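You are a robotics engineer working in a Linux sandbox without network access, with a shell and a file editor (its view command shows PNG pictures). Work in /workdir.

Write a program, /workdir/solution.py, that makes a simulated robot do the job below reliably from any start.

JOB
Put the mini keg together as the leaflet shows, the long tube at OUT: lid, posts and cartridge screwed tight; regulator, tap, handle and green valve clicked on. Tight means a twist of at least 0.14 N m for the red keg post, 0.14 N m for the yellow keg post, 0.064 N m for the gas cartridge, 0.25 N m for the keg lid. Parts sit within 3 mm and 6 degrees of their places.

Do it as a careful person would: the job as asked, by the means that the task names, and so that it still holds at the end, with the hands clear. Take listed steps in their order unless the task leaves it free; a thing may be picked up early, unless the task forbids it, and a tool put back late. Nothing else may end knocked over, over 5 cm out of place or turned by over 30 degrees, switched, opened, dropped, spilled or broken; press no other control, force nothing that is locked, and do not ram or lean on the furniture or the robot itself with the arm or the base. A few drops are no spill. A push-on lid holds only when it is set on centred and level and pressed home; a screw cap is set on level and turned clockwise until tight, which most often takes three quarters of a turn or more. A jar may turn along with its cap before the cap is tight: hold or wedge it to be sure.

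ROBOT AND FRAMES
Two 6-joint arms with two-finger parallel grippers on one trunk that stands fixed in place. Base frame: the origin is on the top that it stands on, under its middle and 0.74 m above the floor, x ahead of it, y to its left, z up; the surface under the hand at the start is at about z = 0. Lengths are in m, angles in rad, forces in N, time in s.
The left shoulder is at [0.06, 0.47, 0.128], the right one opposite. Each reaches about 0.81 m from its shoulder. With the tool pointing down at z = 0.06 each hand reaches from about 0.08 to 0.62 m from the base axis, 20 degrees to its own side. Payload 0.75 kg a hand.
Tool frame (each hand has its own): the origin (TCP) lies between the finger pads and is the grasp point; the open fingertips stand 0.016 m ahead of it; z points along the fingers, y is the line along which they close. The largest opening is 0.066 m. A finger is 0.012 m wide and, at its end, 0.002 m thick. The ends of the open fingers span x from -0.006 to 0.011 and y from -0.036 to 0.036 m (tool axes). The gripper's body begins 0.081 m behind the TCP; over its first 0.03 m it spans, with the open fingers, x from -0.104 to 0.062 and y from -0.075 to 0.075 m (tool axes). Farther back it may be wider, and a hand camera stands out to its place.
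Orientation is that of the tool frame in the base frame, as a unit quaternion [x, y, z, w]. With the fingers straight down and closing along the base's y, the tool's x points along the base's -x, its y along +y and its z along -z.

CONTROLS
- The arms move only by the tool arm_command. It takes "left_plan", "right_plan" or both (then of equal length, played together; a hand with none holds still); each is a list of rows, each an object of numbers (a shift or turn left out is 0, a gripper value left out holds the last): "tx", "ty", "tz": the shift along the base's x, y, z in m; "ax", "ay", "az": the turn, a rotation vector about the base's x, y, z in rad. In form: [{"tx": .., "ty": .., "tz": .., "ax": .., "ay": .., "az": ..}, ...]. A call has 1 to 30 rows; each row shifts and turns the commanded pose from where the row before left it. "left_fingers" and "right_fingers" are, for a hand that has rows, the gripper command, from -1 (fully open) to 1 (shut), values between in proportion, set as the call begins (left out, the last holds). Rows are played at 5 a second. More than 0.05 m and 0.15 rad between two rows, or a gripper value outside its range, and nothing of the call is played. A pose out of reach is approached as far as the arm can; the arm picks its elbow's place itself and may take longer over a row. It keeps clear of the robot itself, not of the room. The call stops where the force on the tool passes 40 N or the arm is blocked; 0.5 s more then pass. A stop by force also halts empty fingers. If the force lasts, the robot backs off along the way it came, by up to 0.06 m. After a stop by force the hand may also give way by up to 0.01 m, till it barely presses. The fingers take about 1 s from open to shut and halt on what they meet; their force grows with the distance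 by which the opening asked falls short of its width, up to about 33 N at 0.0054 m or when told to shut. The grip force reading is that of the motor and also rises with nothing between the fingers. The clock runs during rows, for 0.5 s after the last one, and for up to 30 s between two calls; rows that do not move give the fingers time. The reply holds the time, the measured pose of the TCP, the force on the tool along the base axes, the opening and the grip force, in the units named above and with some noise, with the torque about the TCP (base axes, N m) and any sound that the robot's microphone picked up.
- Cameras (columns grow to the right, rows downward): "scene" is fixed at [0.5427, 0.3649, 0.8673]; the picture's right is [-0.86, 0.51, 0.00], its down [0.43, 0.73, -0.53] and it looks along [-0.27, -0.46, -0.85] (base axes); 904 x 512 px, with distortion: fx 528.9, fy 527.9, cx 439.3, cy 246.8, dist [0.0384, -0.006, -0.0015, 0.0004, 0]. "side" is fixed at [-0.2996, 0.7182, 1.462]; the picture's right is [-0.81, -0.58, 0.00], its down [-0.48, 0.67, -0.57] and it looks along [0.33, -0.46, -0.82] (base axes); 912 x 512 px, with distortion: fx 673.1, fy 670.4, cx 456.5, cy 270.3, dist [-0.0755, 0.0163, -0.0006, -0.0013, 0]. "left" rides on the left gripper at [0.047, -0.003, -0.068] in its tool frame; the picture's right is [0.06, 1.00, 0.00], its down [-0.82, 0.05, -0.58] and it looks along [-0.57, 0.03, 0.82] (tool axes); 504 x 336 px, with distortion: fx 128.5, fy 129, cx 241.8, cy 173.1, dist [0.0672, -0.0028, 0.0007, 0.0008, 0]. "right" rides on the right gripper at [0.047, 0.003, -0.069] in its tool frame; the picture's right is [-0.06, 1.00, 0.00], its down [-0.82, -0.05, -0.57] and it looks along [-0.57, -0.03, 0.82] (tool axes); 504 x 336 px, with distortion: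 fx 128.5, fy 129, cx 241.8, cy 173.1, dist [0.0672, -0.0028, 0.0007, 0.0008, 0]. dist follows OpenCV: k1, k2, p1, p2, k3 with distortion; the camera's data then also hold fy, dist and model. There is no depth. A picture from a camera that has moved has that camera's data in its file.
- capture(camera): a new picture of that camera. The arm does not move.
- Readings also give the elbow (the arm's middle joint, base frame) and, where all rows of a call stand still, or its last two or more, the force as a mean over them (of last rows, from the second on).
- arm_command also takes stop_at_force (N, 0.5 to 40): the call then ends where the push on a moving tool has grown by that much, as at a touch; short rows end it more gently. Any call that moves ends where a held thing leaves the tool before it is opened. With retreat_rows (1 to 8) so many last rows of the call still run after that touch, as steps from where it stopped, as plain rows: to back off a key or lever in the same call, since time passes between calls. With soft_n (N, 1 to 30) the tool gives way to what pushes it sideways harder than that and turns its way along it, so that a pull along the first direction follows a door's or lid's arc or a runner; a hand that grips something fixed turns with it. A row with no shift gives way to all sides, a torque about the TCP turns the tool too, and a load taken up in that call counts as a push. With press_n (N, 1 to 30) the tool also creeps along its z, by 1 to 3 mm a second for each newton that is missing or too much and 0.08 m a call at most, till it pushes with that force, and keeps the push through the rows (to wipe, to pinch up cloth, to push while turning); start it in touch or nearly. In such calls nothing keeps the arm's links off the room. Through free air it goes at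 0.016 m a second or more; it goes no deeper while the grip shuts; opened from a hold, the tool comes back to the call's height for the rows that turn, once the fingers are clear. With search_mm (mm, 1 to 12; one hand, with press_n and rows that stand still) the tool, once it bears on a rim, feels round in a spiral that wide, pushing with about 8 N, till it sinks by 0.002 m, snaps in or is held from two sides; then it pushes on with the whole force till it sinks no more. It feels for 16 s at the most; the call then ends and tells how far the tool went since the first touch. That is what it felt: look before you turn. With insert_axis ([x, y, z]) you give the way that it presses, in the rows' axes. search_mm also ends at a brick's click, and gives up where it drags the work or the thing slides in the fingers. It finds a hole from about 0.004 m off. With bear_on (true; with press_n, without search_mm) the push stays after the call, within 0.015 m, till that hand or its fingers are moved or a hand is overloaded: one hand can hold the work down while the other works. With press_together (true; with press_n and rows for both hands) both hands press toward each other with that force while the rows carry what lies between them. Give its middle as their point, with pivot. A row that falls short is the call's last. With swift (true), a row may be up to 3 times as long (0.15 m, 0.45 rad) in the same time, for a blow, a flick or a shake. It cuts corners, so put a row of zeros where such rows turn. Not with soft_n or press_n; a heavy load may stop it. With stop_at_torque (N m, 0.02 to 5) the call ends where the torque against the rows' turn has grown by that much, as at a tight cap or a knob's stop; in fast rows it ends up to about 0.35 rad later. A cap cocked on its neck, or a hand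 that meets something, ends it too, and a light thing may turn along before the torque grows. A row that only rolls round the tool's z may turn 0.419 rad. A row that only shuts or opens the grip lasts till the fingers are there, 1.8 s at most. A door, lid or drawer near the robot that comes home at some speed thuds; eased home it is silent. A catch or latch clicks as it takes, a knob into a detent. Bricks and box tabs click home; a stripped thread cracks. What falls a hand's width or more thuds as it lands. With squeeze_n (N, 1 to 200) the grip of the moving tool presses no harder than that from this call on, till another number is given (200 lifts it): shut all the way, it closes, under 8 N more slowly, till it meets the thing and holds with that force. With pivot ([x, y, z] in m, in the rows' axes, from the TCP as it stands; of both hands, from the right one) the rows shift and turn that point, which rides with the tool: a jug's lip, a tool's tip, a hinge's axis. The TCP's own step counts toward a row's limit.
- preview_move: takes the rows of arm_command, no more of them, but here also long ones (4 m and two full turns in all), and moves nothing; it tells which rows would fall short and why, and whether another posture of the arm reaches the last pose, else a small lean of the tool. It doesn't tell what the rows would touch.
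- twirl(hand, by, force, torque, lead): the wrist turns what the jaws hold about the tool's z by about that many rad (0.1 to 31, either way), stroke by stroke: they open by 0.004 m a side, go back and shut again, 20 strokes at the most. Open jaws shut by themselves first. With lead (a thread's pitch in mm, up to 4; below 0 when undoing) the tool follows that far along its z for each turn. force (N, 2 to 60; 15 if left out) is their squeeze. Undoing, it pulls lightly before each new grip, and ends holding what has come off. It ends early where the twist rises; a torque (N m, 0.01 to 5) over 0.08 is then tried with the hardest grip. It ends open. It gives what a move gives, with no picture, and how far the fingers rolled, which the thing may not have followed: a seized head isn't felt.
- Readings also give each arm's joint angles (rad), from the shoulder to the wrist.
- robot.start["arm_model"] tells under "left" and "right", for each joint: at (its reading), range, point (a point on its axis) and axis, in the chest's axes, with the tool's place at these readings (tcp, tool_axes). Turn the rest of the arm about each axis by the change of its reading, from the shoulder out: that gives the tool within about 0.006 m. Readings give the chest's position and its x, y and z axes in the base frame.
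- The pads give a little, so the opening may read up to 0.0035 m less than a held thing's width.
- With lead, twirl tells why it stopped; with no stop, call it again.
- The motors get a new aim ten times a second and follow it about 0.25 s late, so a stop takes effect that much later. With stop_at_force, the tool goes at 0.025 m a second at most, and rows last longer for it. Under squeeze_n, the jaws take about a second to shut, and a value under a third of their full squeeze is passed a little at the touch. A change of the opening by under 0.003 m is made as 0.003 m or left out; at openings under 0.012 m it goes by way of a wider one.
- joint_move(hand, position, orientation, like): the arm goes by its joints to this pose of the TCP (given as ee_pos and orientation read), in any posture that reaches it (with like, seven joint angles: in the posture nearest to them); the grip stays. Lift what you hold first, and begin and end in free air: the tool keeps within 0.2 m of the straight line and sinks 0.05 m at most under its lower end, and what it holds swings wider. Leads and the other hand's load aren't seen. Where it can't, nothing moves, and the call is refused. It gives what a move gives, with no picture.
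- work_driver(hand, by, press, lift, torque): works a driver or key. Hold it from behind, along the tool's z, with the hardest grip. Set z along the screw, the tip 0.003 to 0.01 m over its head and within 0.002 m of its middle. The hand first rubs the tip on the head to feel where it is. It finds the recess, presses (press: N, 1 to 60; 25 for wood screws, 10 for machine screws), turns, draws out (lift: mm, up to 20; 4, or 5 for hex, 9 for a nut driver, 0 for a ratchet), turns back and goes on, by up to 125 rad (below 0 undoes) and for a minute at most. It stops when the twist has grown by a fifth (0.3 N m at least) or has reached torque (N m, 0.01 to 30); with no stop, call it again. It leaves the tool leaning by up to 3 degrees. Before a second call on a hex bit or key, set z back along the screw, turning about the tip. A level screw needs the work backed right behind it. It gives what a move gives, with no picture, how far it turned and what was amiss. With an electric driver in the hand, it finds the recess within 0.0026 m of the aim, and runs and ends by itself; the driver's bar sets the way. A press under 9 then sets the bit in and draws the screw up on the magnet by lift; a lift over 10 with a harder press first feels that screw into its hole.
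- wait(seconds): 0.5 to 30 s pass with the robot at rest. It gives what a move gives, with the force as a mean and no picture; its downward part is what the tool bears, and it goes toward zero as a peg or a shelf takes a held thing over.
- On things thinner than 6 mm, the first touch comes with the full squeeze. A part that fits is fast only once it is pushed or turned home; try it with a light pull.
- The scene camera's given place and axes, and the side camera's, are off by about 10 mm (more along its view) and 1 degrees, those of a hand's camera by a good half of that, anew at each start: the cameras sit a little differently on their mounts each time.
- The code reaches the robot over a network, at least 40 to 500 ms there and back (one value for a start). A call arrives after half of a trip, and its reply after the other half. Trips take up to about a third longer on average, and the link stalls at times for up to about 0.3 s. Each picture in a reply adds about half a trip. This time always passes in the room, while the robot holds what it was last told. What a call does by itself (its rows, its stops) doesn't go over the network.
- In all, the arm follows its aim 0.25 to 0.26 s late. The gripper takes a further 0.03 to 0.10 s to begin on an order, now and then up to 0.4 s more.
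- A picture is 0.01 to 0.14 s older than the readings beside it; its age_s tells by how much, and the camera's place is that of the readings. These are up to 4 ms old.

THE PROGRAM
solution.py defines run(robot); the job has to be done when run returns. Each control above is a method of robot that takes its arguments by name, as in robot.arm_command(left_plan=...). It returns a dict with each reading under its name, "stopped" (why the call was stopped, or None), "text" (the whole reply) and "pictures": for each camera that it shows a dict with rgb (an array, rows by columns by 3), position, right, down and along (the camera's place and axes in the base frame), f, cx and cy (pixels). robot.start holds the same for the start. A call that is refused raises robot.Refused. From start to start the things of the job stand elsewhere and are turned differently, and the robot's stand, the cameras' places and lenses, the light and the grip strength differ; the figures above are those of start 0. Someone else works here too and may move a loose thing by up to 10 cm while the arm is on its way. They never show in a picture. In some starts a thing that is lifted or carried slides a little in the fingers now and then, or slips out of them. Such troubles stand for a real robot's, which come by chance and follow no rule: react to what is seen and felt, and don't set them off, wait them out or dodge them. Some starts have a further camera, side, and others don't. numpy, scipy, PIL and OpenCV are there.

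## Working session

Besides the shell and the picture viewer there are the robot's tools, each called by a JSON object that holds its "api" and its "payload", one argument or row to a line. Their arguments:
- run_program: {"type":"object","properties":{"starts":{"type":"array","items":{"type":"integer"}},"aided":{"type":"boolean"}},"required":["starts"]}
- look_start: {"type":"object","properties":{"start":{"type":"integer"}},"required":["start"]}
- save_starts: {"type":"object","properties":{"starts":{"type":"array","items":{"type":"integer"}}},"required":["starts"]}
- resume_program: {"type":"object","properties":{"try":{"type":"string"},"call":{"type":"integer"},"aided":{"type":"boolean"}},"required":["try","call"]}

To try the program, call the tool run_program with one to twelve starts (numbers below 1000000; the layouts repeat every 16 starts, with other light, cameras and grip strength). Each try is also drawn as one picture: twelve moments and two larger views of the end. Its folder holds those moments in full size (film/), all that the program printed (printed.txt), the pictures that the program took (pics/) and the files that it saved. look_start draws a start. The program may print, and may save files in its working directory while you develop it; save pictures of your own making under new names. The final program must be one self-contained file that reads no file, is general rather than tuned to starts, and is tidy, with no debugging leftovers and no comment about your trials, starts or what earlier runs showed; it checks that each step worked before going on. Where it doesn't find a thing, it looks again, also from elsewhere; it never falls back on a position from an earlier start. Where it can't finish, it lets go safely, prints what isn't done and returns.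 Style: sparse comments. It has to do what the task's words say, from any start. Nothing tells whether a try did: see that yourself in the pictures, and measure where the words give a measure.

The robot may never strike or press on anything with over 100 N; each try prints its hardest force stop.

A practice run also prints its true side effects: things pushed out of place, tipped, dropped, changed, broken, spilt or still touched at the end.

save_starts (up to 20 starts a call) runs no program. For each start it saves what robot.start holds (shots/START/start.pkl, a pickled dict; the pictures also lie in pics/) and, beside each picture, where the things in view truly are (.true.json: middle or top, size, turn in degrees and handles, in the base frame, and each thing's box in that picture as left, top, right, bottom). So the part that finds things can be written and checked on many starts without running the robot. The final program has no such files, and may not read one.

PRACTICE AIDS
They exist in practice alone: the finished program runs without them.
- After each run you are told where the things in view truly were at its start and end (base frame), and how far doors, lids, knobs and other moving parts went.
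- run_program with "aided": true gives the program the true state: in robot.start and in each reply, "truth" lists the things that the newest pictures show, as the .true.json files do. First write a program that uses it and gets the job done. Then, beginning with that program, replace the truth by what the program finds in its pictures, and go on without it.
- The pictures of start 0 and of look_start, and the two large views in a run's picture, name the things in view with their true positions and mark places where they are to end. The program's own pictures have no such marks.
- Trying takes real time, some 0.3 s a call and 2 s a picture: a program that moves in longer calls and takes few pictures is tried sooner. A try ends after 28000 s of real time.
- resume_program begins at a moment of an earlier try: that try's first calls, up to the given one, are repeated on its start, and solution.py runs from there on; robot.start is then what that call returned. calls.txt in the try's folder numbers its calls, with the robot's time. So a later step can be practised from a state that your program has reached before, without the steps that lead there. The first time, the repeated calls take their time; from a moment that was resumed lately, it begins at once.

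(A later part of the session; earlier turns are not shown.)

```bash
cd /workdir; grep -n "====" runs/073_start134/log.txt | cut -c1-200; awk '/==== yellow post/{f=1} f' runs/073_start134/log.txt | cut -c1-220 | head -120
```

```text
20: 178 ==== gasket right cost 2.17 lean 0.00 depth 13.50 at [23.2 -0.0 4.5] yaw 15.00
47: 218 ==== lid right cost 0.29 lean 7.50 depth 11.00 at [-0.0 0.0 9.0] yaw 105.00
95: 319 ==== green valve right cost 2.16 lean 60.00 depth 13.50 at [0.0 0.0 16.0] yaw 225.00
118: 358 ==== short tube left cost 1.18 lean 37.50 depth -3.00 at [-0.0 0.0 35.0] yaw 315.00
145: 400 ==== long tube right cost 3.08 lean -45.00 depth 11.00 at [0.0 -0.0 84.0] yaw 180.00
180: 469 ==== poppet left cost 0.79 lean 37.50 depth 11.00 at [-0.0 0.0 17.0] yaw 0.00
207: 514 ==== poppet right cost 0.06 lean 0.00 depth 8.00 at [0.0 -0.0 17.0] yaw 285.00
241: 575 ==== red post left cost 3.25 lean -67.50 depth 8.00 at [0.0 -0.0 25.0] yaw 75.00
303: 724 ==== yellow post right cost 4.85 lean -67.50 depth 13.50 at [0.0 -0.0 9.0] yaw 225.00
 724 ==== yellow post right cost 4.85 lean -67.50 depth 13.50 at [0.0 -0.0 9.0] yaw 225.00
 726 fit 0.59 0.48 [0.8 -0.4 1.2 -0.2 1.1 -6.4]
 726 room 8.17 -2.50
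 728 fit 0.67 0.52 [-1.6 -0.3 -2.1 -0.0 0.2 -10.9]
 728 room 8.17 -2.50
 730 fit 0.67 0.51 [-0.1 0.1 0.0 0.0 -0.1 0.0]
 730 room 8.17 -2.50
 734 shut 24.80 25.80 33.10
 736 load 1 0.44 [-0.3 0.0 -0.3 -1.2 15.6 -2.7] slid 0.53 [0.0 0.1 -0.8 -0.9 49.0 -0.7] 24.80
 738 watch 3.80 [-83.3 48.1 115.1] 72.99
 742 keg 0.52 335 [-1.1 0.6 1.4 -5.2 13.6 -2.5]
 742 keg 0.58 254 [1.8 0.2 2.8 -4.5 5.3 8.5]
 742 load 2 0.39 [-0.3 0.1 -0.2 0.6 -21.6 3.1] slid 0.60 [0.7 0.0 -1.8 -3.7 61.3 -2.4] 24.80
 742 SLID
 745 keg 0.51 320 [0.5 0.8 1.3 -4.3 15.6 -5.7]
 745 keg 0.53 264 [1.9 -0.4 1.8 -9.4 2.1 2.4]
 745 load 2 0.51 [0.2 -0.2 -1.6 -0.3 -7.4 -1.1] slid 0.59 [0.2 -0.1 -1.0 -2.7 54.3 -2.0] 24.80
 745 SLID
 754 keg 0.52 260 [-0.4 1.5 1.4 -5.0 12.1 -7.8]
 754 keg 0.53 292 [2.8 1.8 1.7 -19.9 -0.5 16.1]
 754 load 2 0.43 [0.0 0.2 -0.9 2.7 -19.4 13.8] slid 0.50 [0.2 0.1 -1.0 -2.5 54.3 -2.0] 24.80
 754 SLID
 762 HEARD thud
 762 TROUBLE stopped in row 3 (right hand): the force on the tool passed its limit at 40 N (the readings are from after the stop); the commanded pose is now the measured one
 768 SHORT [0.5 0.6 -5.0] 13.00
 769 TROUBLE stopped in row 5 (right hand): the held thing left the tool; the commanded pose is now the measured one
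 776 keg 0.46 340 [10.6 3.7 -0.1 -1.4 -10.3 137.4]
 783 keg 0.52 399 [-0.4 0.1 0.6 4.6 -1.1 -15.2]
 783 keg 0.55 347 [0.8 -0.2 0.9 -9.5 6.6 7.2]
 783 keg 0.53 360 [-0.3 0.8 0.5 -0.5 0.8 -7.9]
 783 sits yellow post -0.10 0.19 3 [-0.1 -0.3 -0.1 5.0 -1.7 -0.0]
 783 TRUTH yellow post [-907.8 -10.1 12.0] yaw 141.00 tilt 90 keg [361.0 -106.0 63.0] -81.00 0 
 789 look yellow post [358.6 -129.8 124.0] NOTHING
 789 SEARCH yellow post
 831 look yellow post [357.4 -105.3 124.0] NOTHING
 837 keg 0.53 274 [0.2 1.5 -1.5 2.4 -5.7 -3.0]
 837 keg 0.49 346 [-0.2 -0.8 1.5 -6.8 11.4 1.3]
 837 keg 0.50 395 [0.4 -0.1 0.8 -0.3 -6.9 -11.3]
 837 sits yellow post -0.17 0.31 3 [0.2 -0.0 0.5 -8.8 2.8 -0.1]
 837 TRUTH yellow post [-907.8 -10.1 12.0] yaw 141.00 tilt 90 keg [361.0 -106.0 63.0] -81.00 0 
 837 TROUBLE the yellow post was not found
 841 keg 0.52 450 [-1.1 0.1 0.9 4.6 -7.2 12.3]
 841 SEARCH yellow post
 884 look yellow post [358.3 -104.5 124.0] NOTHING
 890 keg 0.54 245 [0.0 -0.3 0.1 4.1 -2.1 -1.3]
 890 keg 0.51 405 [-0.3 -0.0 1.9 -14.8 -1.5 9.4]
 890 keg 0.52 406 [-0.0 1.6 1.8 -8.1 -4.7 -2.9]
 890 sits yellow post -0.16 0.29 3 [-0.3 -0.2 -0.2 -0.9 -5.1 0.1]
 890 TRUTH yellow post [-907.8 -10.1 12.0] yaw 141.00 tilt 90 keg [361.0 -106.0 63.0] -81.00 0 
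 890 TROUBLE the yellow post was not found
 894 keg 0.53 450 [-1.4 0.3 1.0 4.5 -9.8 -3.9]
 894 SEARCH yellow post
 937 look yellow post [358.4 -104.7 124.0] NOTHING
 943 keg 0.53 277 [-0.8 0.8 -0.7 -0.9 -11.7 -3.8]
 943 keg 0.49 347 [-0.9 -0.7 1.4 -6.8 12.6 0.1]
 943 keg 0.51 393 [0.5 0.2 0.7 -1.0 -5.6 -5.7]
 943 sits yellow post -0.16 0.30 3 [0.4 -0.1 0.5 -0.0 5.7 -0.0]
 943 TRUTH yellow post [-907.8 -10.1 12.0] yaw 141.00 tilt 90 keg [361.0 -106.0 63.0] -81.00 0 
 943 TROUBLE the yellow post was not found
 947 keg 0.53 451 [-0.9 0.4 0.8 -10.0 -1.0 9.9]
 947 SEARCH yellow post
 988 look yellow post [357.4 -106.0 124.0] NOTHING
 994 keg 0.56 274 [-0.3 2.0 -2.4 -1.3 -2.1 2.7]
 994 keg 0.48 344 [0.8 -0.0 1.4 -6.7 11.3 -0.3]
 994 keg 0.52 393 [0.2 0.0 0.9 -1.6 -7.0 -10.4]
 994 sits yellow post -0.16 0.29 3 [0.6 -0.3 0.6 -0.4 10.1 -0.2]
 994 TRUTH yellow post [-907.8 -10.1 12.0] yaw 141.00 tilt 90 keg [361.0 -106.0 63.0] -81.00 0 
 994 TROUBLE the yellow post was not found
 998 keg 0.53 451 [-0.9 0.3 0.9 -9.8 -2.6 10.1]
 998 SEARCH yellow post
1038 look yellow post [357.7 -105.9 124.0] NOTHING
1044 keg 0.56 253 [-1.2 0.6 -0.5 4.3 0.2 -30.8]
1044 keg 0.49 343 [1.0 0.6 1.4 -3.1 14.2 22.6]
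1044 keg 0.52 396 [1.2 -0.4 1.0 -1.9 -6.2 -4.2]
1044 sits yellow post -0.15 0.27 3 [0.4 -0.2 0.6 12.7 7.6 0.2]
1044 TRUTH yellow post [-907.8 -10.1 12.0] yaw 141.00 tilt 90 keg [361.0 -106.0 63.0] -81.00 0 
1044 TROUBLE the yellow post was not found
1048 keg 0.52 450 [-1.6 0.1 0.4 2.0 -12.0 2.3]
1048 SEARCH yellow post
1088 look yellow post [358.3 -104.8 124.0] NOTHING
1094 keg 0.54 246 [0.8 0.2 -0.1 5.0 -1.8 12.7]
1094 keg 0.51 405 [-0.4 -0.7 1.8 -13.5 0.8 3.5]
1094 keg 0.53 406 [-0.3 1.6 2.1 -6.8 -5.4 -5.1]
1094 sits yellow post -0.15 0.28 3 [-0.1 -0.1 -0.2 4.1 -2.7 0.1]
1094 TRUTH yellow post [-907.8 -10.1 12.0] yaw 141.00 tilt 90 keg [361.0 -106.0 63.0] -81.00 0 
1094 TROUBLE the yellow post was not found
```

```bash
cd /workdir; sed -n '744,772p' runs/073_start134/calls.txt | cut -c1-260; cat dev/calls.py dev/at.py dev/raw.py dev/sheet.py | head -80; ls runs/073_start134/my | tail -30
```

```text
744 1315.8 s capture
745 1316.0 s capture
746 1318.3 s arm_command
747 1319.3 s arm_command
748 1320.3 s arm_command
749 1321.3 s arm_command
750 1322.3 s arm_command
751 1323.3 s arm_command
752 1325.3 s arm_command
753 1325.5 s capture
754 1325.7 s capture
755 1327.9 s arm_command
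756 1329.1 s arm_command
757 1330.1 s arm_command
758 1331.1 s arm_command
759 1332.2 s arm_command
760 1333.2 s arm_command
761 1334.2 s arm_command
762 1335.8 s arm_command
763 1336.8 s arm_command
764 1338.0 s arm_command
765 1339.8 s arm_command
766 1340.8 s arm_command
767 1341.8 s arm_command
768 1343.9 s arm_command
769 1350.6 s arm_command
770 1351.6 s arm_command
771 1352.7 s arm_command
772 1353.5 s joint_move
import sys; sys.path.insert(0,'/workdir/dev')
from lib import *
# usage: calls.py rundir first last   (numbers as in log.txt; base = n at resume)
run=glob.glob('/workdir/runs/'+sys.argv[1]+'*')[0]; T=tape(run); base=int(sys.argv[4]) if len(sys.argv)>4 else 0
for i in range(int(sys.argv[2])-base,min(int(sys.argv[3])-base+1,len(T))):
    n,k,r=T[i]
    if n=='capture': continue
    side='left' if 'left_plan' in k or k.get('hand')=='left' else 'right'
    kk={a:(len(b) if a.endswith('plan') else np.round(b,3).tolist() if not isinstance(b,str) else b) for a,b in k.items()}
    tot=np.sum([[x[c] for c in('tx','ty','tz','ax','ay','az')] for x in k[side+'_plan']],0)*1e3 if side+'_plan' in k else np.zeros(0)
    g=lambda x:np.array(r.get(f'{side}_{x}',0))
    print(i+base,n[:5],kk,tot.round(1),'t',r.get('clock'),'p',(g('ee_pos')*1e3).round(1),'F',g('wrist_force'),'M',g('torque'),'o',(g('opening')*1e3).round(1),g('grasp_force'),[l for l in r.get('text','').split('\n') if not l.startswith(('left_','right_','clock','chest'))])
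import sys; sys.path.insert(0,'/workdir/dev')
from lib import *
def scene_at(run,k):
    run=glob.glob('/workdir/runs/'+run+'*')[0]; S=undump(f'{run}/state{k}.pkl'); return S['B'],tape(run)
def pic_at(B,T,n):
    w=B.world; name,kw,r=T[n]; assert name=='capture',name
    w.reading=r if 'clock' in r else [x[2] for x in T[:n] if 'clock' in x[2]][-1]
    arm=[a for a in w.arms if a.side==kw['camera']][0]
    p=Picture(unpack(r)['pictures'][arm.side]); p.arm,p.q,p.opening=arm,arm.q,arm.opening; arm.place_camera(p); mask_fingers(p,p.tool,p.opening); p.truth=r.get('truth'); return p
"""raw.py RUN n n n ... : crops of the raw pictures (hand cameras) round a base point given as @x,y,z (mm)"""
import sys; sys.path.insert(0,'/workdir/dev')
from lib import *
run=glob.glob('/workdir/runs/'+sys.argv[1]+'*')[0]; caps=[int(l.split()[0]) for l in open(run+'/calls.txt') if 'capture' in l]; fs=dict(zip(caps,sorted([f for f in glob.glob(run+'/pics/*.png') if not os.path.basename(f).startswith('000')],key=lambda f:int(os.path.basename(f).split('_')[0])))); ims=[]; at=None; R=0.04
for a in sys.argv[2:]:
    if a[0]=='@': v=[float(x) for x in a[1:].split(',')]; at=np.array(v[:3])*MM; R=v[3]*MM if len(v)>3 else R; continue
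    f=fs[int(a)]; d=json.load(open(f[:-4]+'.json')); d['rgb']=cv2.imread(f)[...,::-1].copy()
    d.setdefault('f',d.get('fx')); p=Picture(d); box=None
    if at is not None:
        c=p.project(at); r=max(R/norm(at-p.eye)*p.focal[0]*1.2,25); box=np.r_[c-r,c+r]
    ims.append(draw(p,(),320,box,a+os.path.basename(f)[3:-4]))
montage(ims,4)
import sys; sys.path.insert(0,'/workdir/dev')
from lib import *
# usage: sheet.py rundir [from [to [pattern]]]
run=glob.glob('/workdir/runs/'+sys.argv[1]+'*')[0]; a=int(sys.argv[2]) if len(sys.argv)>2 else 0; b=int(sys.argv[3]) if len(sys.argv)>3 else 99999
fs=[f for f in sorted(glob.glob(run+'/my/*'+(sys.argv[4] if len(sys.argv)>4 else '')+'*.png')) if a<=int(os.path.basename(f)[:4])<=b][:15]
if fs: montage([cv2.imread(f)[...,::-1] for f in fs],3 if len(fs)>4 else 2); print(len(fs))
0617_aiml.png
0617_aimr.png
0628_aiml.png
0628_aimr.png
0633_sitsl.png
0633_sitsr.png
0637_pick.png
0639_pick.png
0641_pick.png
0660_pick.png
0679_pick.png
0699_pick.png
0724_sitsr.png
0726_pick.png
0728_pick.png
0730_pick.png
0736_held.png
0742_aiml.png
0742_aimr.png
0745_aiml.png
0745_aimr.png
0754_aiml.png
0754_aimr.png
0783_sitsr.png
0837_sitsr.png
0890_sitsr.png
0943_sitsr.png
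0994_sitsr.png
1044_sitsr.png
1094_sitsr.png
```

```bash
cd /workdir; python dev/calls.py 073_start134 743 771 | cut -c1-300; python dev/sheet.py 073_start134 724 783
```

```text
743 arm_c {'right_plan': 6} [ -2.1   2.2  -6.7 -28.4 -42.5  12.4] t 1315.7 p [ 357.3 -170.9  158.6] F [ 3.2  0.5 -0.3] M [0.05 0.09 0.12] o 24.8 33.0 ["right joints allow a turn about the tool's z of: [1.92, -4.014]"]
746 arm_c {'right_plan': 3} [ 0.5  0.2 -6.5 -6.4 15.5  0. ] t 1318.3 p [ 357.1 -170.1  155.4] F [-1.3 -0.1  0.4] M [ 0.02  0.04 -0.03] o 24.8 32.5 ["right joints allow a turn about the tool's z of: [1.92, -4.014]"]
747 arm_c {'right_plan': 2} [ 0.  -0.9 -0.7 -2.9 -1.3  2.1] t 1319.3 p [ 356.8 -170.1  154.7] F [-1.1 -0.8  1.4] M [ 0.03  0.   -0.01] o 24.8 33.3 ["right joints allow a turn about the tool's z of: [1.92, -4.014]"]
748 arm_c {'right_plan': 2} [ 0.3 -0.9 -0.1 -1.  -2.2  1.6] t 1320.3 p [ 355.9 -171.4  153.6] F [-1.5 -0.6  0.8] M [0.06 0.07 0.03] o 24.8 32.8 ["right joints allow a turn about the tool's z of: [1.92, -4.014]"]
749 arm_c {'right_plan': 2} [ 1.1  0.2  1.   3.5 -3.1 -4.2] t 1321.3 p [ 356.7 -171.9  153.6] F [-1.8 -0.8  0.3] M [0.02 0.03 0.08] o 24.8 32.6 ["right joints allow a turn about the tool's z of: [1.92, -4.014]"]
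750 arm_c {'right_plan': 2} [ 0.4  0.7  0.9  4.2 -1.2 -2.4] t 1322.3 p [ 356.8 -171.9  153.6] F [-4.2 -2.4  0. ] M [0.02 0.07 0.11] o 24.8 32.6 ["right joints allow a turn about the tool's z of: [1.92, -4.014]"]
751 arm_c {'right_plan': 2} [ 0.3  0.7  0.9  4.9 -1.7 -1.6] t 1323.3 p [ 357.6 -171.4  153.2] F [-0.6 -0.3  0.6] M [-0.05  0.09  0.12] o 24.8 33.1 ["right joints allow a turn about the tool's z of: [1.92, -4.014]"]
752 arm_c {'right_plan': 7} [ -1.9  -1.5 -23.3 -18.6   9.8   5. ] t 1325.3 p [ 357.8 -171.5  135.1] F [-0.2  0.8  1.9] M [0.04 0.12 0.08] o 24.8 33.1 ["right joints allow a turn about the tool's z of: [1.92, -4.014]"]
755 arm_c {'right_plan': 3} [ 0.   0.  -2.5 -2.4  5.9  0. ] t 1327.9 p [ 357.2 -171.8  131.7] F [-1.8 -0.9  1.5] M [ 0.03  0.02 -0.04] o 24.8 32.5 ["right joints allow a turn about the tool's z of: [1.92, -4.014]"]
756 arm_c {'right_plan': 3} [ -0.3  -0.1  12.   11.7 -28.4  -0. ] t 1329.1 p [ 357.1 -171.7  132. ] F [ 4.5  1.3 -1.9] M [0.04 0.06 0.08] o 24.8 33.2 ["right joints allow a turn about the tool's z of: [1.92, -4.014]"]
757 arm_c {'right_plan': 2} [ 0.4  1.6  0.7  3.9  0.9 -5.8] t 1330.1 p [ 357.  -169.8  132.9] F [ 4.2  1.5 -2.2] M [-0.05  0.08  0.12] o 24.8 33.2 ["right joints allow a turn about the tool's z of: [1.92, -4.014]"]
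758 arm_c {'right_plan': 2} [ 0.6 -0.  -0.1 -0.9 -1.5 -2.4] t 1331.1 p [ 357.  -169.8  133.1] F [ 4.5  1.9 -1.8] M [-0.05  0.05  0.15] o 24.8 32.8 ["right joints allow a turn about the tool's z of: [1.92, -4.014]"]
759 arm_c {'right_plan': 2} [ 0.6  0.  -0.3 -1.4 -1.6 -2.5] t 1332.2 p [ 357.2 -169.7  133.2] F [ 3.9  1.1 -1.1] M [0.04 0.08 0.11] o 24.8 33.0 ["right joints allow a turn about the tool's z of: [1.92, -4.014]"]
760 arm_c {'right_plan': 2} [ 0.4 -0.1 -0.4 -1.9 -0.5 -1.9] t 1333.2 p [ 357.4 -169.6  133.2] F [ 4.3  1.1 -1.6] M [0.04 0.07 0.12] o 24.8 33.4 ["right joints allow a turn about the tool's z of: [1.92, -4.014]"]
761 arm_c {'right_plan': 2} [ 0.2 -0.2 -0.4 -2.1  0.2 -1.1] t 1334.2 p [ 358.2 -170.3  133.4] F [ 2.5  0.5 -1.2] M [0.07 0.08 0.05] o 24.8 32.8 ["right joints allow a turn about the tool's z of: [1.92, -4.014]"]
762 arm_c {'right_plan': 3} [  0.3   0.1 -14.  -13.7  33.1   0. ] t 1335.8 p [ 357.6 -170.9  129.7] F [-0.7  0.1 -1. ] M [-0.04 -0.07  0.  ] o 12.3 32.9 ["right joints allow a turn about the tool's z of: [1.92, -4.014]", 'heard: thud', 'stops so far: 1, the hardest at 40 N', 'stopped in row 3 (right
763 arm_c {'right_plan': 2} [-0.  0.  0.  0.  0.  0.] t 1336.8 p [ 357.7 -170.8  129.8] F [-1.4 -1.3 -0.8] M [-0.01 -0.04  0.04] o 12.3 32.8 ["right joints allow a turn about the tool's z of: [1.92, -4.014]", 'stops so far: 1, the hardest at 40 N']
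764 arm_c {'right_plan': 3} [ -0.6  -0.2  13.7  13.4 -32.5  -0. ] t 1338.0 p [ 357.7 -170.6  137.7] F [ 5.1  0.6 -2.9] M [-0.01  0.15  0.12] o 12.1 32.7 ["right joints allow a turn about the tool's z of: [1.92, -4.014]", 'stops so far: 1, the hardest at 40 N']
765 arm_c {'right_plan': 6} [ 0.5  0.7 22.3  1.  -0.4 -3.8] t 1339.8 p [ 357.6 -170.2  155.6] F [-0.1 -1.  -4.7] M [-0.07 -0.05 -0.06] o 12.1 32.9 ["right joints allow a turn about the tool's z of: [1.92, -4.014]", 'stops so far: 1, the hardest at 40 N']
766 arm_c {'left_plan': 2} [-0.1 -0.  -0.5  0.8  0.1 -0.8] t 1340.8 p [ 293.5 -130.8  144.8] F [ 0.7 -3.   0.4] M [0.   0.04 0.01] o 25.9 0.0 ["left joints allow a turn about the tool's z of: [1.222, -4.712]", 'stops so far: 1, the hardest at 40 N']
767 arm_c {'left_plan': 1, 'squeeze_n': 200.0, 'left_fingers': -0.209} [0. 0. 0. 0. 0. 0.] t 1341.8 p [ 293.5 -130.8  144.7] F [ 0.1 -0.6 -0.1] M [-0.01  0.09  0.  ] o 39.8 0.0 ["left joints allow a turn about the tool's z of: [1.222, -4.712]", 'stops so far: 1, the hardest at 40 N']
768 arm_c {'left_plan': 7} [-21.3  13.6  21.6  -6.9   0.4   1.6] t 1343.9 p [ 273.9 -118.7  155.5] F [ 2.2 -8.4 -0.4] M [-0.1   0.06 -0.02] o 39.8 0.1 ["left joints allow a turn about the tool's z of: [1.222, -4.712]", 'stops so far: 1, the hardest at 40 N']
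769 arm_c {'right_plan': 30} [  -82.7   187.8   259.1   783.8 -1683.1   282.7] t 1350.6 p [ 373.2 -134.4  234.9] F [-0.7 -0.2  0.3] M [ 0.03 -0.01 -0.02] o 0.0 25.9 ["right joints allow a turn about the tool's z of: [2.094, -4.014]", 'stops so far: 1, the hardest at 40 N', 'stopped in row 5 (right h
770 arm_c {'right_plan': 2} [0. 0. 0. 0. 0. 0.] t 1351.6 p [ 373.2 -134.3  234.8] F [-1.3  0.1  0.3] M [ 0.07 -0.02 -0.02] o 0.0 25.5 ["right joints allow a turn about the tool's z of: [2.094, -4.014]", 'stops so far: 1, the hardest at 40 N']
771 arm_c {'left_plan': 2} [ 0.   0.1 -0.1  0.3  0.1  0.2] t 1352.7 p [ 273.5 -117.8  156.7] F [ 0.4 -2.2  0.3] M [0.   0.04 0.04] o 39.8 0.0 ["left joints allow a turn about the tool's z of: [1.222, -4.712]", 'stops so far: 1, the hardest at 40 N']
12
```

View /workdir/tmp/a.png

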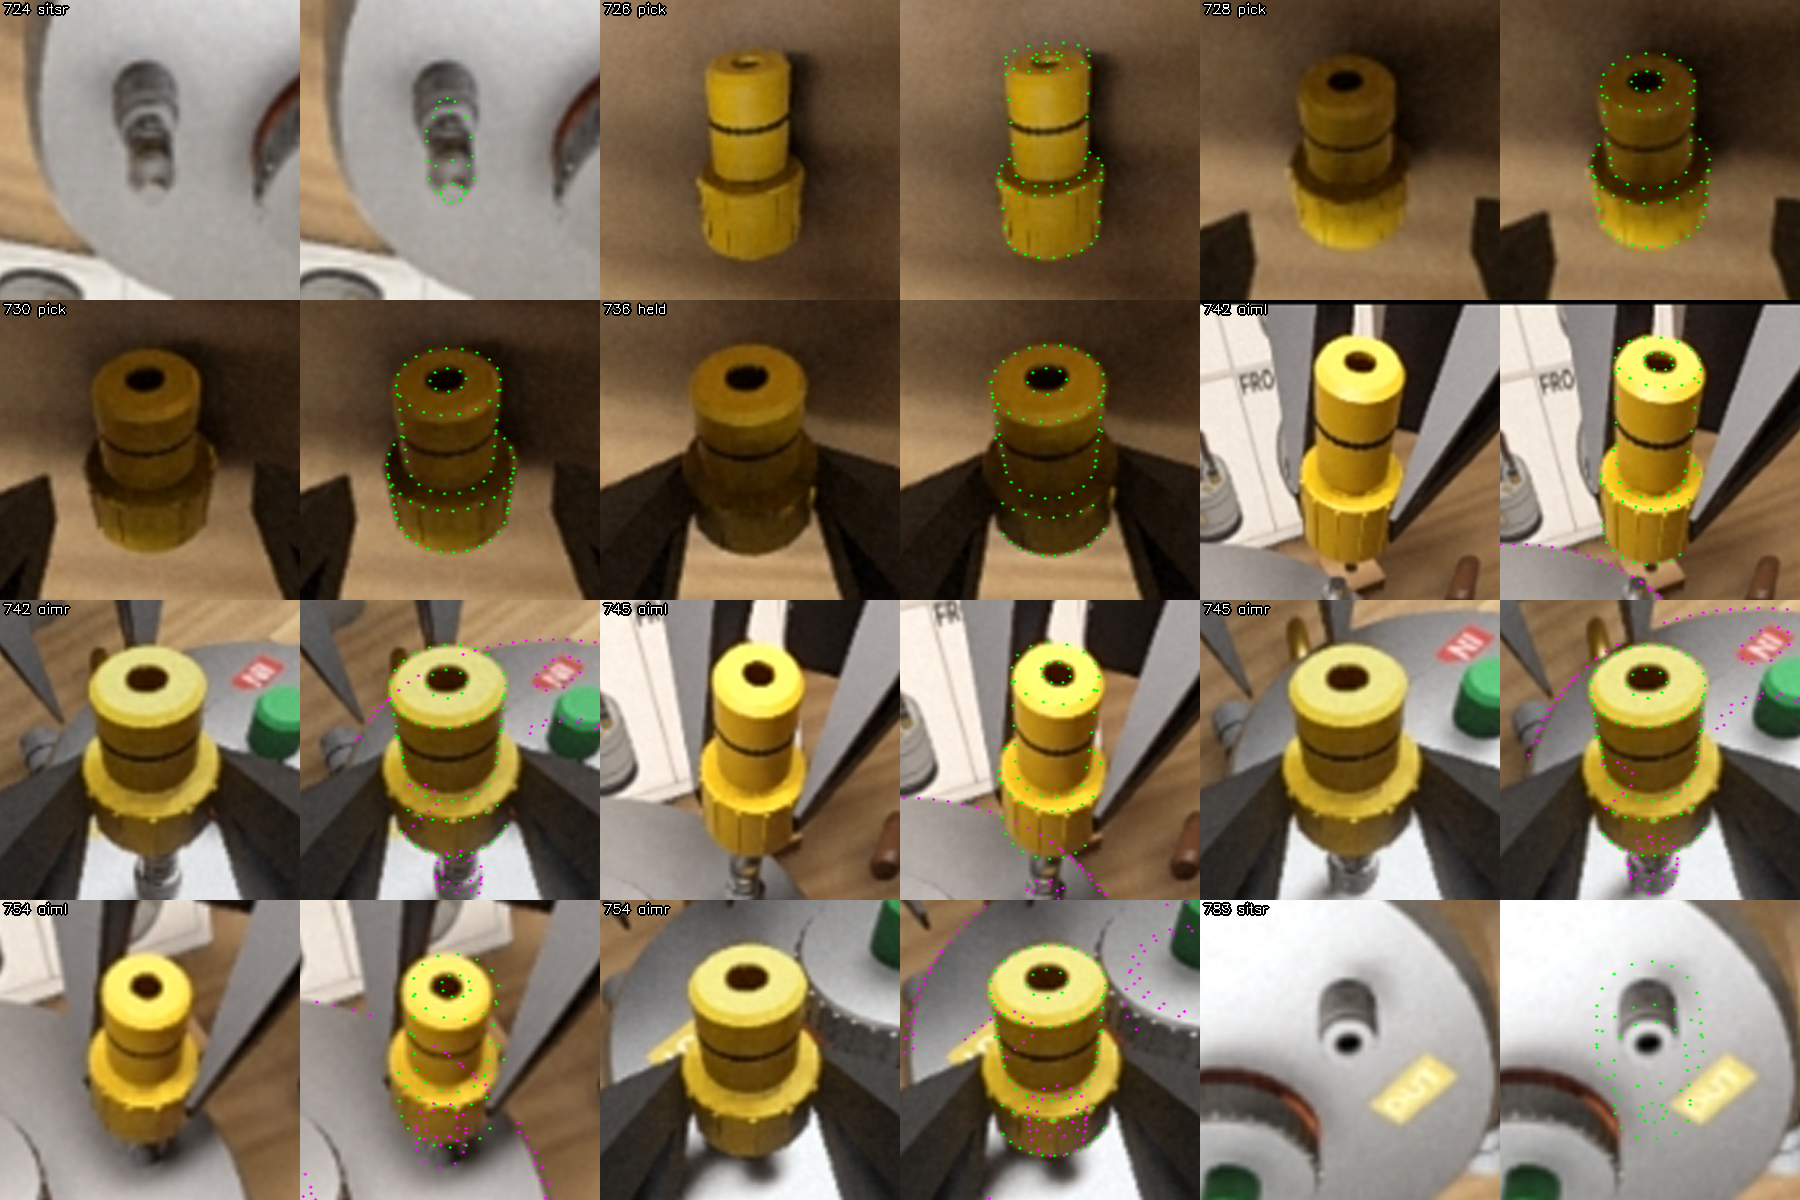

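```bash
cd /workdir; awk '/==== regulator/{f=1} f' runs/073_start121/log.txt | cut -c1-220 | head -60; python dev/calls.py 073_start121 928 940 | cut -c1-300
```

```text
 922 ==== regulator right cost 21.31 lean 82.50 depth 13.50 at [-0.0 -0.0 11.0] yaw 270.00
 922 relay 3.92 1.03 right -97.50 [395.1 -327.2 17.3]
 924 fit 0.48 0.45 [-0.0 0.5 0.8 0.1 1.6 -18.2]
 924 room 2.66 -2.50
 926 fit 0.39 0.34 [0.2 -0.3 -1.6 0.5 -0.4 17.4]
 926 room 2.66 -2.50
 928 fit 0.37 0.33 [-0.4 -0.0 -1.8 0.7 -0.5 -3.8]
 928 room 2.67 -2.50
 933 shut 34.00 34.50 28.70
 935 load 1 0.35 [-0.6 0.0 -0.4 9.3 5.6 29.4] slid 0.40 [-1.4 -0.0 -0.1 10.1 45.8 33.9] 34.00
 936 HEARD thud
 936 TROUBLE stopped in row 30 (right hand): the held thing left the tool; the commanded pose is now the measured one
 941 keg 0.57 370 [-1.4 0.0 0.9 5.3 -6.2 2.3]
 947 look regulator [398.1 -349.7 10.0] NOTHING
 947 SEARCH regulator
 988 look regulator [296.2 312.5 15.3] NOTHING
 996 look regulator [344.7 -115.2 124.0] NOTHING
1002 keg 0.68 227 [-1.3 -0.9 0.4 -4.5 -13.4 -15.1]
1002 keg 0.52 328 [-1.0 0.2 0.9 8.1 1.7 8.3]
1002 keg 0.68 255 [0.1 -0.5 0.6 -0.0 11.8 16.1]
1002 sits regulator -0.37 0.66 3 [-0.1 0.8 0.1 25.2 -8.5 26.4]
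1002 TRUTH regulator [167.7 296.2 17.0] yaw 175.00 tilt 99 keg [345.0 -121.0 63.0] -93.00 0 
1002 TROUBLE the regulator was not found
1006 keg 0.60 433 [1.2 -0.1 0.4 -0.5 2.9 -12.5]
1006 SEARCH regulator
1048 look regulator [343.9 -116.1 124.0] NOTHING
1054 keg 0.58 381 [-0.7 0.5 1.3 6.4 -0.2 1.1]
1054 keg 0.58 220 [-0.0 -0.4 -1.4 -8.7 -2.2 7.6]
1054 keg 0.68 257 [0.2 0.2 0.8 1.0 13.1 7.2]
1054 sits regulator -0.35 0.63 3 [0.2 0.3 0.2 12.7 -12.6 -24.1]
1054 TRUTH regulator [167.7 296.2 17.0] yaw 175.00 tilt 99 keg [345.0 -121.0 63.0] -93.00 0 
1054 TROUBLE the regulator was not found
1058 keg 0.60 433 [1.1 -0.1 0.6 -0.9 2.9 -15.5]
1058 SEARCH regulator
1101 look regulator [343.7 -116.2 124.0] NOTHING
1107 keg 0.67 227 [-0.2 0.2 0.1 -6.3 -12.0 -7.8]
1107 keg 0.53 336 [-0.7 0.3 0.9 9.1 0.7 3.8]
1107 keg 0.66 264 [-0.3 -0.4 0.7 -0.6 14.7 14.7]
1107 sits regulator -0.35 0.64 3 [-0.1 0.6 0.3 27.9 -22.6 32.1]
1107 TRUTH regulator [167.7 296.2 17.0] yaw 175.00 tilt 99 keg [345.0 -121.0 63.0] -93.00 0 
1107 TROUBLE the regulator was not found
1111 keg 0.60 436 [1.7 -0.1 0.4 -0.1 3.0 -10.3]
1111 SEARCH regulator
1153 look regulator [290.2 314.1 14.2] NOTHING
1160 look regulator [344.1 -116.1 124.0] NOTHING
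1166 keg 0.58 383 [-0.5 0.4 1.4 7.2 -0.4 1.1]
1166 keg 0.60 225 [-0.2 -0.3 -1.2 -8.1 -4.6 7.3]
1166 keg 0.68 262 [-0.4 0.1 1.0 -0.3 14.5 6.9]
1166 sits regulator -0.35 0.63 3 [0.4 0.3 0.6 -12.5 -13.7 -17.6]
1166 TRUTH regulator [167.7 296.2 17.0] yaw 175.00 tilt 99 keg [345.0 -121.0 63.0] -93.00 0 
1166 TROUBLE the regulator was not found
1170 keg 0.59 441 [1.5 0.2 0.5 -0.5 3.0 -15.2]
1170 SEARCH regulator
1212 look regulator [291.0 314.2 13.8] NOTHING
1219 look regulator [343.7 -115.9 124.0] NOTHING
1225 keg 0.53 384 [-0.5 0.3 1.7 6.4 -0.7 2.1]
1225 keg 0.58 222 [0.1 -0.1 -1.6 -9.1 -2.6 4.5]
1225 keg 0.68 258 [-0.0 0.2 0.7 1.2 14.8 7.5]
1225 sits regulator -0.34 0.62 3 [0.2 0.5 0.4 0.8 -8.7 -12.0]
1225 TRUTH regulator [167.7 296.2 17.0] yaw 175.00 tilt 99 keg [345.0 -121.0 63.0] -93.00 0 
929 arm_c {'right_plan': 2} [-0.5 -0.4 -4.4 -1.5  1.4 -3.3] t 1792.5 p [189.1 -87.2  28. ] F [0.2 0.6 2.2] M [-0.13  0.01  0.04] o 48.5 0.2 ["right joints allow a turn about the tool's z of: [5.585, -0.524]"]
930 arm_c {'right_plan': 5} [-0.8  1.4 -7.3  2.2 -1.5 -1.7] t 1794.3 p [188.6 -86.9  19.9] F [-0.4  1.1  1.4] M [-0.13 -0.01  0.05] o 48.5 0.2 ["right joints allow a turn about the tool's z of: [5.585, -0.524]"]
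931 arm_c {'right_plan': 2} [-0.8  0.  -4.2  0.7  2.4 -3.5] t 1795.4 p [187.5 -86.4  16.5] F [1.6 0.2 5.7] M [-0.17 -0.06  0.09] o 48.5 0.1 ["right joints allow a turn about the tool's z of: [5.585, -0.524]"]
932 arm_c {'right_plan': 2} [ 0.5  0.6  0.4  2.3 -1.8 -0.6] t 1796.5 p [187.5 -86.4  16.5] F [-0.5 -1.5  5.5] M [-0.1  -0.16  0.07] o 48.5 0.0 ["right joints allow a turn about the tool's z of: [5.585, -0.524]"]
933 arm_c {'right_plan': 1, 'squeeze_n': 200.0, 'right_fingers': 1.0} [0. 0. 0. 0. 0. 0.] t 1797.9 p [188.8 -86.5  16. ] F [1.7 0.8 7.8] M [-0.13  0.    0.02] o 34.0 28.7 ["right joints allow a turn about the tool's z of: [5.585, -0.524]"]
934 arm_c {'right_plan': 7} [  4.2   2.5  40.   28.  -15.3  -4.4] t 1800.0 p [188.4 -87.8  42.5] F [ 0.4 -0.2 -4.1] M [ 0.15 -0.01  0.  ] o 34.0 29.1 ["right joints allow a turn about the tool's z of: [5.585, -0.524]"]
936 arm_c {'right_plan': 30} [  208.7  -276.9    37.3   -24.9   -39.9 -2329.1] t 1808.7 p [ 399.1 -358.9   95.2] F [1.2 0.1 2. ] M [-0.05  0.08  0.  ] o 0.0 22.5 ["right joints allow a turn about the tool's z of: [3.84, -2.094]", 'heard: thud', 'stopped in row 30 (right hand): the held thing left th
937 arm_c {'right_plan': 2} [ 0.  0. -0.  0.  0.  0.] t 1809.9 p [ 399.2 -359.2   95. ] F [-0.8 -0.2 -1.8] M [0.04 0.02 0.  ] o 0.0 22.3 ["right joints allow a turn about the tool's z of: [3.84, -2.094]"]
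938 arm_c {'left_plan': 2} [ 0. -0.  0.  0.  0.  0.] t 1811.0 p [323.9 422.6 313. ] F [-0.1  1.4 -0.3] M [-0.04  0.   -0.02] o 65.5 0.1 ["left joints allow a turn about the tool's z of: [2.967, -2.967]"]
939 joint {'hand': 'right', 'position': [0.402, -0.358, 0.102], 'orientation': [-0.617, 0.784, -0.052, 0.036], 'like': [0.358, 0.038, 0.0, 1.986, -0.089, 1.038, -0.934]} [] t 1812.0 p [ 399.2 -359.1   95. ] F [-0.5  0.4 -1.4] M [ 0.09 -0.09  0.02] o 0.0 22.9 []
940 arm_c {'right_plan': 10} [-57.2 212.  111.  270.5  59.   51.1] t 1814.7 p [ 343.3 -148.4  206. ] F [-3.2 -3.5 -2.4] M [ 0.05 -0.11  0.  ] o 0.0 23.2 ["right joints allow a turn about the tool's z of: [3.665, -2.443]"]
```

```bash
cd /workdir; cat src/65_scene.py src/60_survey.py
```

```text
# ---------------------------------------------------------------- keeping track of things

SURE, POSSIBLE, CRISP = 0.4, 0.28, 0.45
KEG_DOUBT = np.array([0.004, 0.004, 0.002, 0.01, 0.01, 0.03])


def note(*words):
    pass


def shown(name, picture, *fits):
    pass


class Scene:
    """Where the keg, the parts and everything around them are."""

    def __init__(self, world):
        self.world, self.seated, self.doubted, self.done = world, [], [], {}
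        self.keg, unknown = get_ready(world)
        pictures = survey(world, self.keg, world.arms, WORK_LOW, WORK_HIGH, 10)
        world.things.append(Thing(LEAFLET, find_leaflet(pictures, self.keg).pose))
        world.things += find_other_kit(pictures)
        world.things.remove(unknown)
        ground = Ground(pictures, WORK_LOW, WORK_HIGH, keg=self.keg)
        for kind in BLOCKS:
            world.things += find_block(kind, ground, world.things)
        world.things += find_parts(PARTS, ground, world.things, 0.2)
        for part in sorted(self.loose(), key=lambda part: part.middle[1]):
            part = self.look_near(part.kind, part.middle, part)
            if part and part.score < SURE:
                world.things.remove(part)
        for kind in self.missing():
            self.search(kind, ground)

    def missing(self):
        kinds = list(PARTS)
        for part in self.loose() + self.seated:
            kinds.remove(part.kind)
        return kinds

    def loose(self, kind=None):
        return [thing for thing in self.world.things if isinstance(thing.kind, Part)
                and thing not in self.seated and kind in (None, thing.kind)]

    def near(self, point, without=(), reach=0.15):
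        return [t for t in self.world.things if t not in without and t.distance(point) < reach]

    def keg_edges(self, picture, T, without=None):
        things = [(KEG, T)] + [(part.kind, T @ part.seat) for part in self.seated if part is not without]
        blockers = [(kind.bodies, pose) for kind, pose in things] + picture.loads
        found = [edge_points(picture, kind.bodies, pose, blockers[:k] + blockers[k + 1:], 2.5 if k else 4)
                 for k, (kind, pose) in enumerate(things)]
        return np.vstack([P for P, _ in found]), np.vstack([t for _, t in found])

    def sight_keg(self, pictures, point=KEG.middle, reach=0.02):
        """The keg's pose as the pictures show it, best near a point of the keg."""
        T = self.keg.pose
        fits = [Fit(pictures, self.keg_edges, T, point, KEG_DOUBT, reaches)
                for reaches in ((3, 2, 1.5), (8, 5, 3, 2, 1.5))]
        fit = max(fits, key=lambda fit: fit.score)
        if fit.score < 0.45:
            moves = frame(p=grid(span(reach, 0.002), span(reach, 0.002), [0]))
            T = likeliest(pictures, functools.partial(rim_of_keg, spacing=6), T, moves)[0]
            for start in likeliest(pictures, self.keg_edges, T, T @ spin(span(45, 1) * DEG) @ inverse(T), 1):
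                moved = Fit(pictures, self.keg_edges, start, point, KEG_DOUBT, (3, 2, 1.5))
                fit = moved if moved.score > fit.score + 0.03 else fit
        note('keg', fit.score, fit.count, difference(self.keg.pose, fit.pose, fit.about) * 1e3)
        if fit.score < 0.22 or fit.count < 30:
            raise Trouble('the keg is not where it was')
        self.keg.pose = flat_pose(fit.pose)
        for part in self.seated:
            part.pose = self.keg.pose @ part.seat
        return fit.pose

    def register(self, pictures, point):
        """The keg's pose in the last picture, and the pictures that show it, made to agree on it."""
        kegs = {}
        for picture in pictures:
            try:
                kegs[picture] = self.sight_keg([picture], point)
            except Trouble:
                if picture is pictures[-1]:
                    raise
        for picture, keg in kegs.items():
            picture.pose = kegs[pictures[-1]] @ inverse(keg) @ picture.pose
        return kegs[pictures[-1]], list(kegs)

    def find_keg(self, arm):
        """Looks down on the whole keg, which may have been moved."""
        park(self.world.other(arm))
        q, _ = viewpoints(arm, self.keg.middle, (0.18, 0.22), range(-45, 16, 15), 0.025)
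        if len(q):
            arm.travel(q[np.argmin(effort(q, arm.q) + 2 * np.abs(q[:, 4] - 1.3))], rest=2)
        self.sight_keg([arm.look()], reach=0.11)

    def spot(self, kind, pictures, place, reach):
        """The best guesses at a part round a place: on the table, and on the keg if the place is up there."""
        known = self.world.things
        low, high = np.maximum(place[:2] - reach, WORK_LOW - 0.05), np.minimum(place[:2] + reach, WORK_HIGH + 0.05)
        found = find_parts([kind], Ground(pictures, low, high, keg=self.keg), known, POSSIBLE)
        if place[2] > DECK * MM:
            middle = self.keg.middle[:2]
            for level, reach in ((DECK * MM, 0.085), (LID_TOP * MM, 0.03)):
                found += find_parts([kind], Ground(pictures, middle - reach, middle + reach, level), known, POSSIBLE)
        return [self.either_way(guess, pictures) for guess in found]

    def either_way(self, part, pictures):
        """A found part refitted; a slender one that lies may as well point the other way."""
        parts = [part]
        if part.kind in SLENDER and abs(part.pose[2, 2]) < 0.5:
            parts.append(Thing(part.kind, nudged(part.pose, np.r_[0, 0, 0, UP * np.pi], part.middle)))
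        for part in parts:
            part.score, part.edges = refit(part, pictures, blockers_of(self.near(part.middle)))
        return max(parts, key=lambda part: part.edges)

    def look_near(self, kind, place, old=None):
        """Looks closely for a part at or near a place; what it finds replaces old."""
        for _ in range(3):
            pictures = close_views(self.world, place, place[2] > DECK * MM)
            if not pictures:
                return old
            if old:
                self.world.things.remove(old)
            found = self.spot(kind, pictures, place, 0.04)
            if old and old.taken_from is None:
                found.append(self.either_way(Thing(kind, old.pose), pictures))
            if all(guess.score < SURE for guess in found):
                found += self.spot(kind, pictures, place, 0.14)
            found = [guess for guess in found if not overlap(guess, self.keg, 0)]
            guess = max(found, key=lambda guess: guess.score, default=None)
            if not guess or guess.score < POSSIBLE:
                note('look', kind.name, place * 1e3, 'NOTHING')
                return None
            note('look', kind.name, place * 1e3, guess.score, guess.edges, guess.middle * 1e3, guess.pose[2, 2], guess)
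            shown('look', pictures[-1], (kind, guess.pose))
            self.world.things.append(guess)
            if norm((guess.middle - place)[:2]) < 0.035:
                break
            old, place = guess, guess.middle
        return guess

    def find_again(self, part):
        """Looks for a part where it was last. A poor find, or a spot that keeps failing, is dropped."""
        found = self.look_near(part.kind, part.middle, part)
        if found:
            self.doubted += [found.middle] * int(part.taken_from is None and norm(found.middle - part.middle) < 0.004)
            if self.trust(found) < SURE:
                self.world.things.remove(found)

    def trust(self, part):
        return part.score - 0.06 * sum(norm(place - part.middle) < 0.008 for place in self.doubted)

    def search(self, kind, ground=None):
        """Looks for a part all over the table, anew unless its pictures are given, and on the keg."""
        note('SEARCH', kind.name)
        things, places, seen = self.world.things, [], []
        if not ground:
            pictures = survey(self.world, self.keg, self.world.arms, WORK_LOW, WORK_HIGH, 10)
            ground, places = Ground(pictures, WORK_LOW, WORK_HIGH, keg=self.keg), [self.keg.middle + 0.01 * UP]
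        for place in [guess.middle for guess in find_parts([kind] * 4, ground, things, 0.2)] + places:
            part = self.look_near(kind, place)
            if part and self.trust(part) > SURE:
                return part
            if part:
                things.remove(part)
                seen.append(part)
        if seen:
            things.append(max(seen, key=self.trust))
            return things[-1]
# ---------------------------------------------------------------- getting to know the scene

def home_angles(arm):
    return np.array([arm.facing * 0.25, -0.45, 1.75, 0., 1.55, 0.])


def park(arm):
    if effort(arm.q, home_angles(arm)) > 0.3:
        arm.travel(home_angles(arm), rest=0)


def learn_mount(arm):
    for attempt in range(4):
        picture = arm.look()
        picture.free[:] = 1
        mount, score = find_mount(picture, arm.told_mount, arm.opening)
        if score > 0.7:
            arm.seen_mount = mount
            return
        arm.travel(home_angles(arm) + [0.3 * attempt * arm.facing, 0.2, -0.1, 0, 0, 0], rest=2)
    raise Trouble(f'the {arm.side} camera does not show its fingers')


def first_sight(arm, guesses):
    tried = [arm.q + 9]
    for x, y in guesses * 2:
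        q, _ = viewpoints(arm, np.array([x, y, DECK * MM]), (0.19, 0.22), range(-60, 31, 15))
        if len(q):
            stale = ramp(effort(q[:, None], np.array(tried)).min(1), 1, 0)
            tried.append(q[np.argmin(effort(q, arm.q) + 4 * np.abs(q[:, 4] - 1.3) + 5 * stale)])
            picture = arm.look_from(tried[-1])
            fit = spot_keg(picture)
            if fit.score > 0.38 and fit.count > 150:
                return picture, fit
    raise Trouble('the keg was not found')


def learn_arm(world, arm, sights, keg, count=10):
    """Looks at the keg from postures that lie far apart and fits the arm's errors to that."""
    arms = world.arms[:world.arms.index(arm) + 1]
    own = [sights[-1][0].q]
    calibrate(arms, sights, keg)
    for k in range(count):
        q, _ = viewpoints(arm, keg.middle, (0.14, 0.17, 0.21), range(-75, 46, 15))
        novelty = effort(q[:, None], np.array(own)).min(1)
        own.append(q[np.argmax(np.minimum(novelty, 0.8 + 0.5 * k) - 0.25 * effort(q, arm.q))])
        picture = arm.look_from(own[-1])
        fits = [fit_keg(picture, keg.pose, r) for r in ((8, 6, 4, 3, 2, 1.5), (4, 3, 2, 1.5))]
        fit = polished(picture, max(fits + [spot_keg(picture)] if k < 4 else fits, key=lambda fit: fit.score))
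        if fit.score > 0.3:
            sights.append((picture, fit))
            calibrate(arms, sights, keg)
    for k, (picture, _) in enumerate(sights):
        picture.arm.place_camera(picture)
        sights[k] = picture, fit_keg(picture, keg.pose, (3, 2, 1.5))
    return calibrate(arms, sights, keg)  # dev: calibrate(arms, sights, keg)


def flat_pose(T):
    return frame(turn(Z, np.arctan2(T[1, 0], T[0, 0])), T[:3, 3] * [1, 1, 0])


def get_ready(world):
    unknown = obstacle('unseen', box((0, -700, 0), (700, 700, 140)), box((480, -700, 0), (700, 700, 300)))
    world.things.append(unknown)
    for arm in world.arms:
        learn_mount(arm)
    park(world.arms[1])
    sights, keg = [], None
    for arm in world.arms:
        guesses = [keg.middle[:2]] * 2 if keg else [(0.3, -0.1), (0.3, -0.3), (0.3, 0.05)]
        sights.append(first_sight(arm, guesses))
        if keg is None:
            keg = Thing(KEG, flat_pose(sights[0][1].pose))
            world.things.append(keg)
        miss = learn_arm(world, arm, sights, keg)  # dev: learn_arm(world, arm, sights, keg)
        note(arm.side, 'calib', np.median(miss), miss.max(), len(miss), min(f.score for _, f in sights))
        park(arm)
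    return keg, unknown


def survey(world, keg, arms, low, high, most, enough=2.2, distances=(0.26, 0.3), room=0.03):
    """Pictures of a patch of the table, taken till every spot was seen well from several places."""
    spots = grid(np.arange(low[0], high[0], 0.025), np.arange(low[1], high[1], 0.025), [0.01])
    spots = spots[np.min([t.distance(spots) for t in world.things if t.kind.name != 'unseen'], axis=0) > 0.01]
    targets = grid(*(np.linspace(a, b, int((b - a) / 0.11) + 3)[1:-1] for a, b in zip(low, high)), [0])
    seen, pictures = np.zeros(len(spots)), []
    for arm in arms:
        park(world.other(arm))
        lens = arm.look()
        q = np.vstack([viewpoints(arm, target, distances, (-20, 0, 20), room, headings=9)[0]
                       for target in targets])
        gains = []
        for lens.pose in arm.tool(q) @ arm.mount():
            way = spots - lens.eye
            behind = KEG_BULK.hit(carry(inverse(keg.pose), lens.eye), unit(way)) < norm(way)
            gains.append((lens.shows(lens.project(spots)) & ~behind) * (0.3 / norm(way)) ** 2
                         * ramp(-unit(way)[:, 2], 0.6, 0.85))
        gains, taken = np.array(gains).reshape(-1, len(spots)), [arm.q + 9]
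        own = norm(spots - arm.shoulder) < norm(spots - world.other(arm).shoulder) + 0.1
        for _ in range(most if len(q) else 0):
            want = np.maximum(enough - seen, 0) * (own | (arm is arms[-1]))
            fresh = ramp(effort(q[:, None], np.array(taken)).min(1), 0, 0.8)
            worth = np.minimum(gains, want) @ want * fresh
            k = np.argmax(worth / (2.5 + effort(q, arm.q)))
            if worth[k] < 6:
                break
            pictures.append(arm.look_from(q[k]))
            seen += gains[k] * (effort(arm.q, q[k]) < 0.3)
            taken.append(q[k])
        park(arm)
    return pictures


def close_views(world, point, steep=False, count=3):
    """Pictures of a point from as near as there is room, from sides that lie apart."""
    keg = blockers_of(thing for thing in world.things if thing.kind is KEG)
    for distances in ((0.14, 0.17), (0.14, 0.17, 0.2, 0.23), (0.17, 0.2, 0.23, 0.27, 0.32)):
        options = []
        for arm in world.arms:
            q, eyes = viewpoints(arm, point, distances, (-45, -30, -15, 0, 15, 30), 0.02)
            free = np.array([not hidden(eye, point + ring(0.012, 5, 0.012), keg).any() for eye in eyes], bool)
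            if steep:
                free &= angle_between(eyes - point, UP) < 32 * DEG
            at_work = effort(arm.q, home_angles(arm)) > 0.3
            options.append((free.sum() * (1.5 if at_work else 1), arm, q[free], eyes[free]))
        _, arm, q, eyes = max(options, key=lambda option: option[0])
        if len(q) >= count:
            break
        if steep:
            return close_views(world, point)
    park(world.other(arm))
    pictures = []
    for _ in range(count if len(q) else 0):
        apart = np.min([angle_between(eyes - point, p.eye - point) for p in pictures] + [np.full(len(q), 0.8)], axis=0)
        pictures.append(arm.look_from(q[np.argmax(apart - 0.1 * effort(q, arm.q) - 3 * norm(eyes - point))], WIDE))
    return pictures
```

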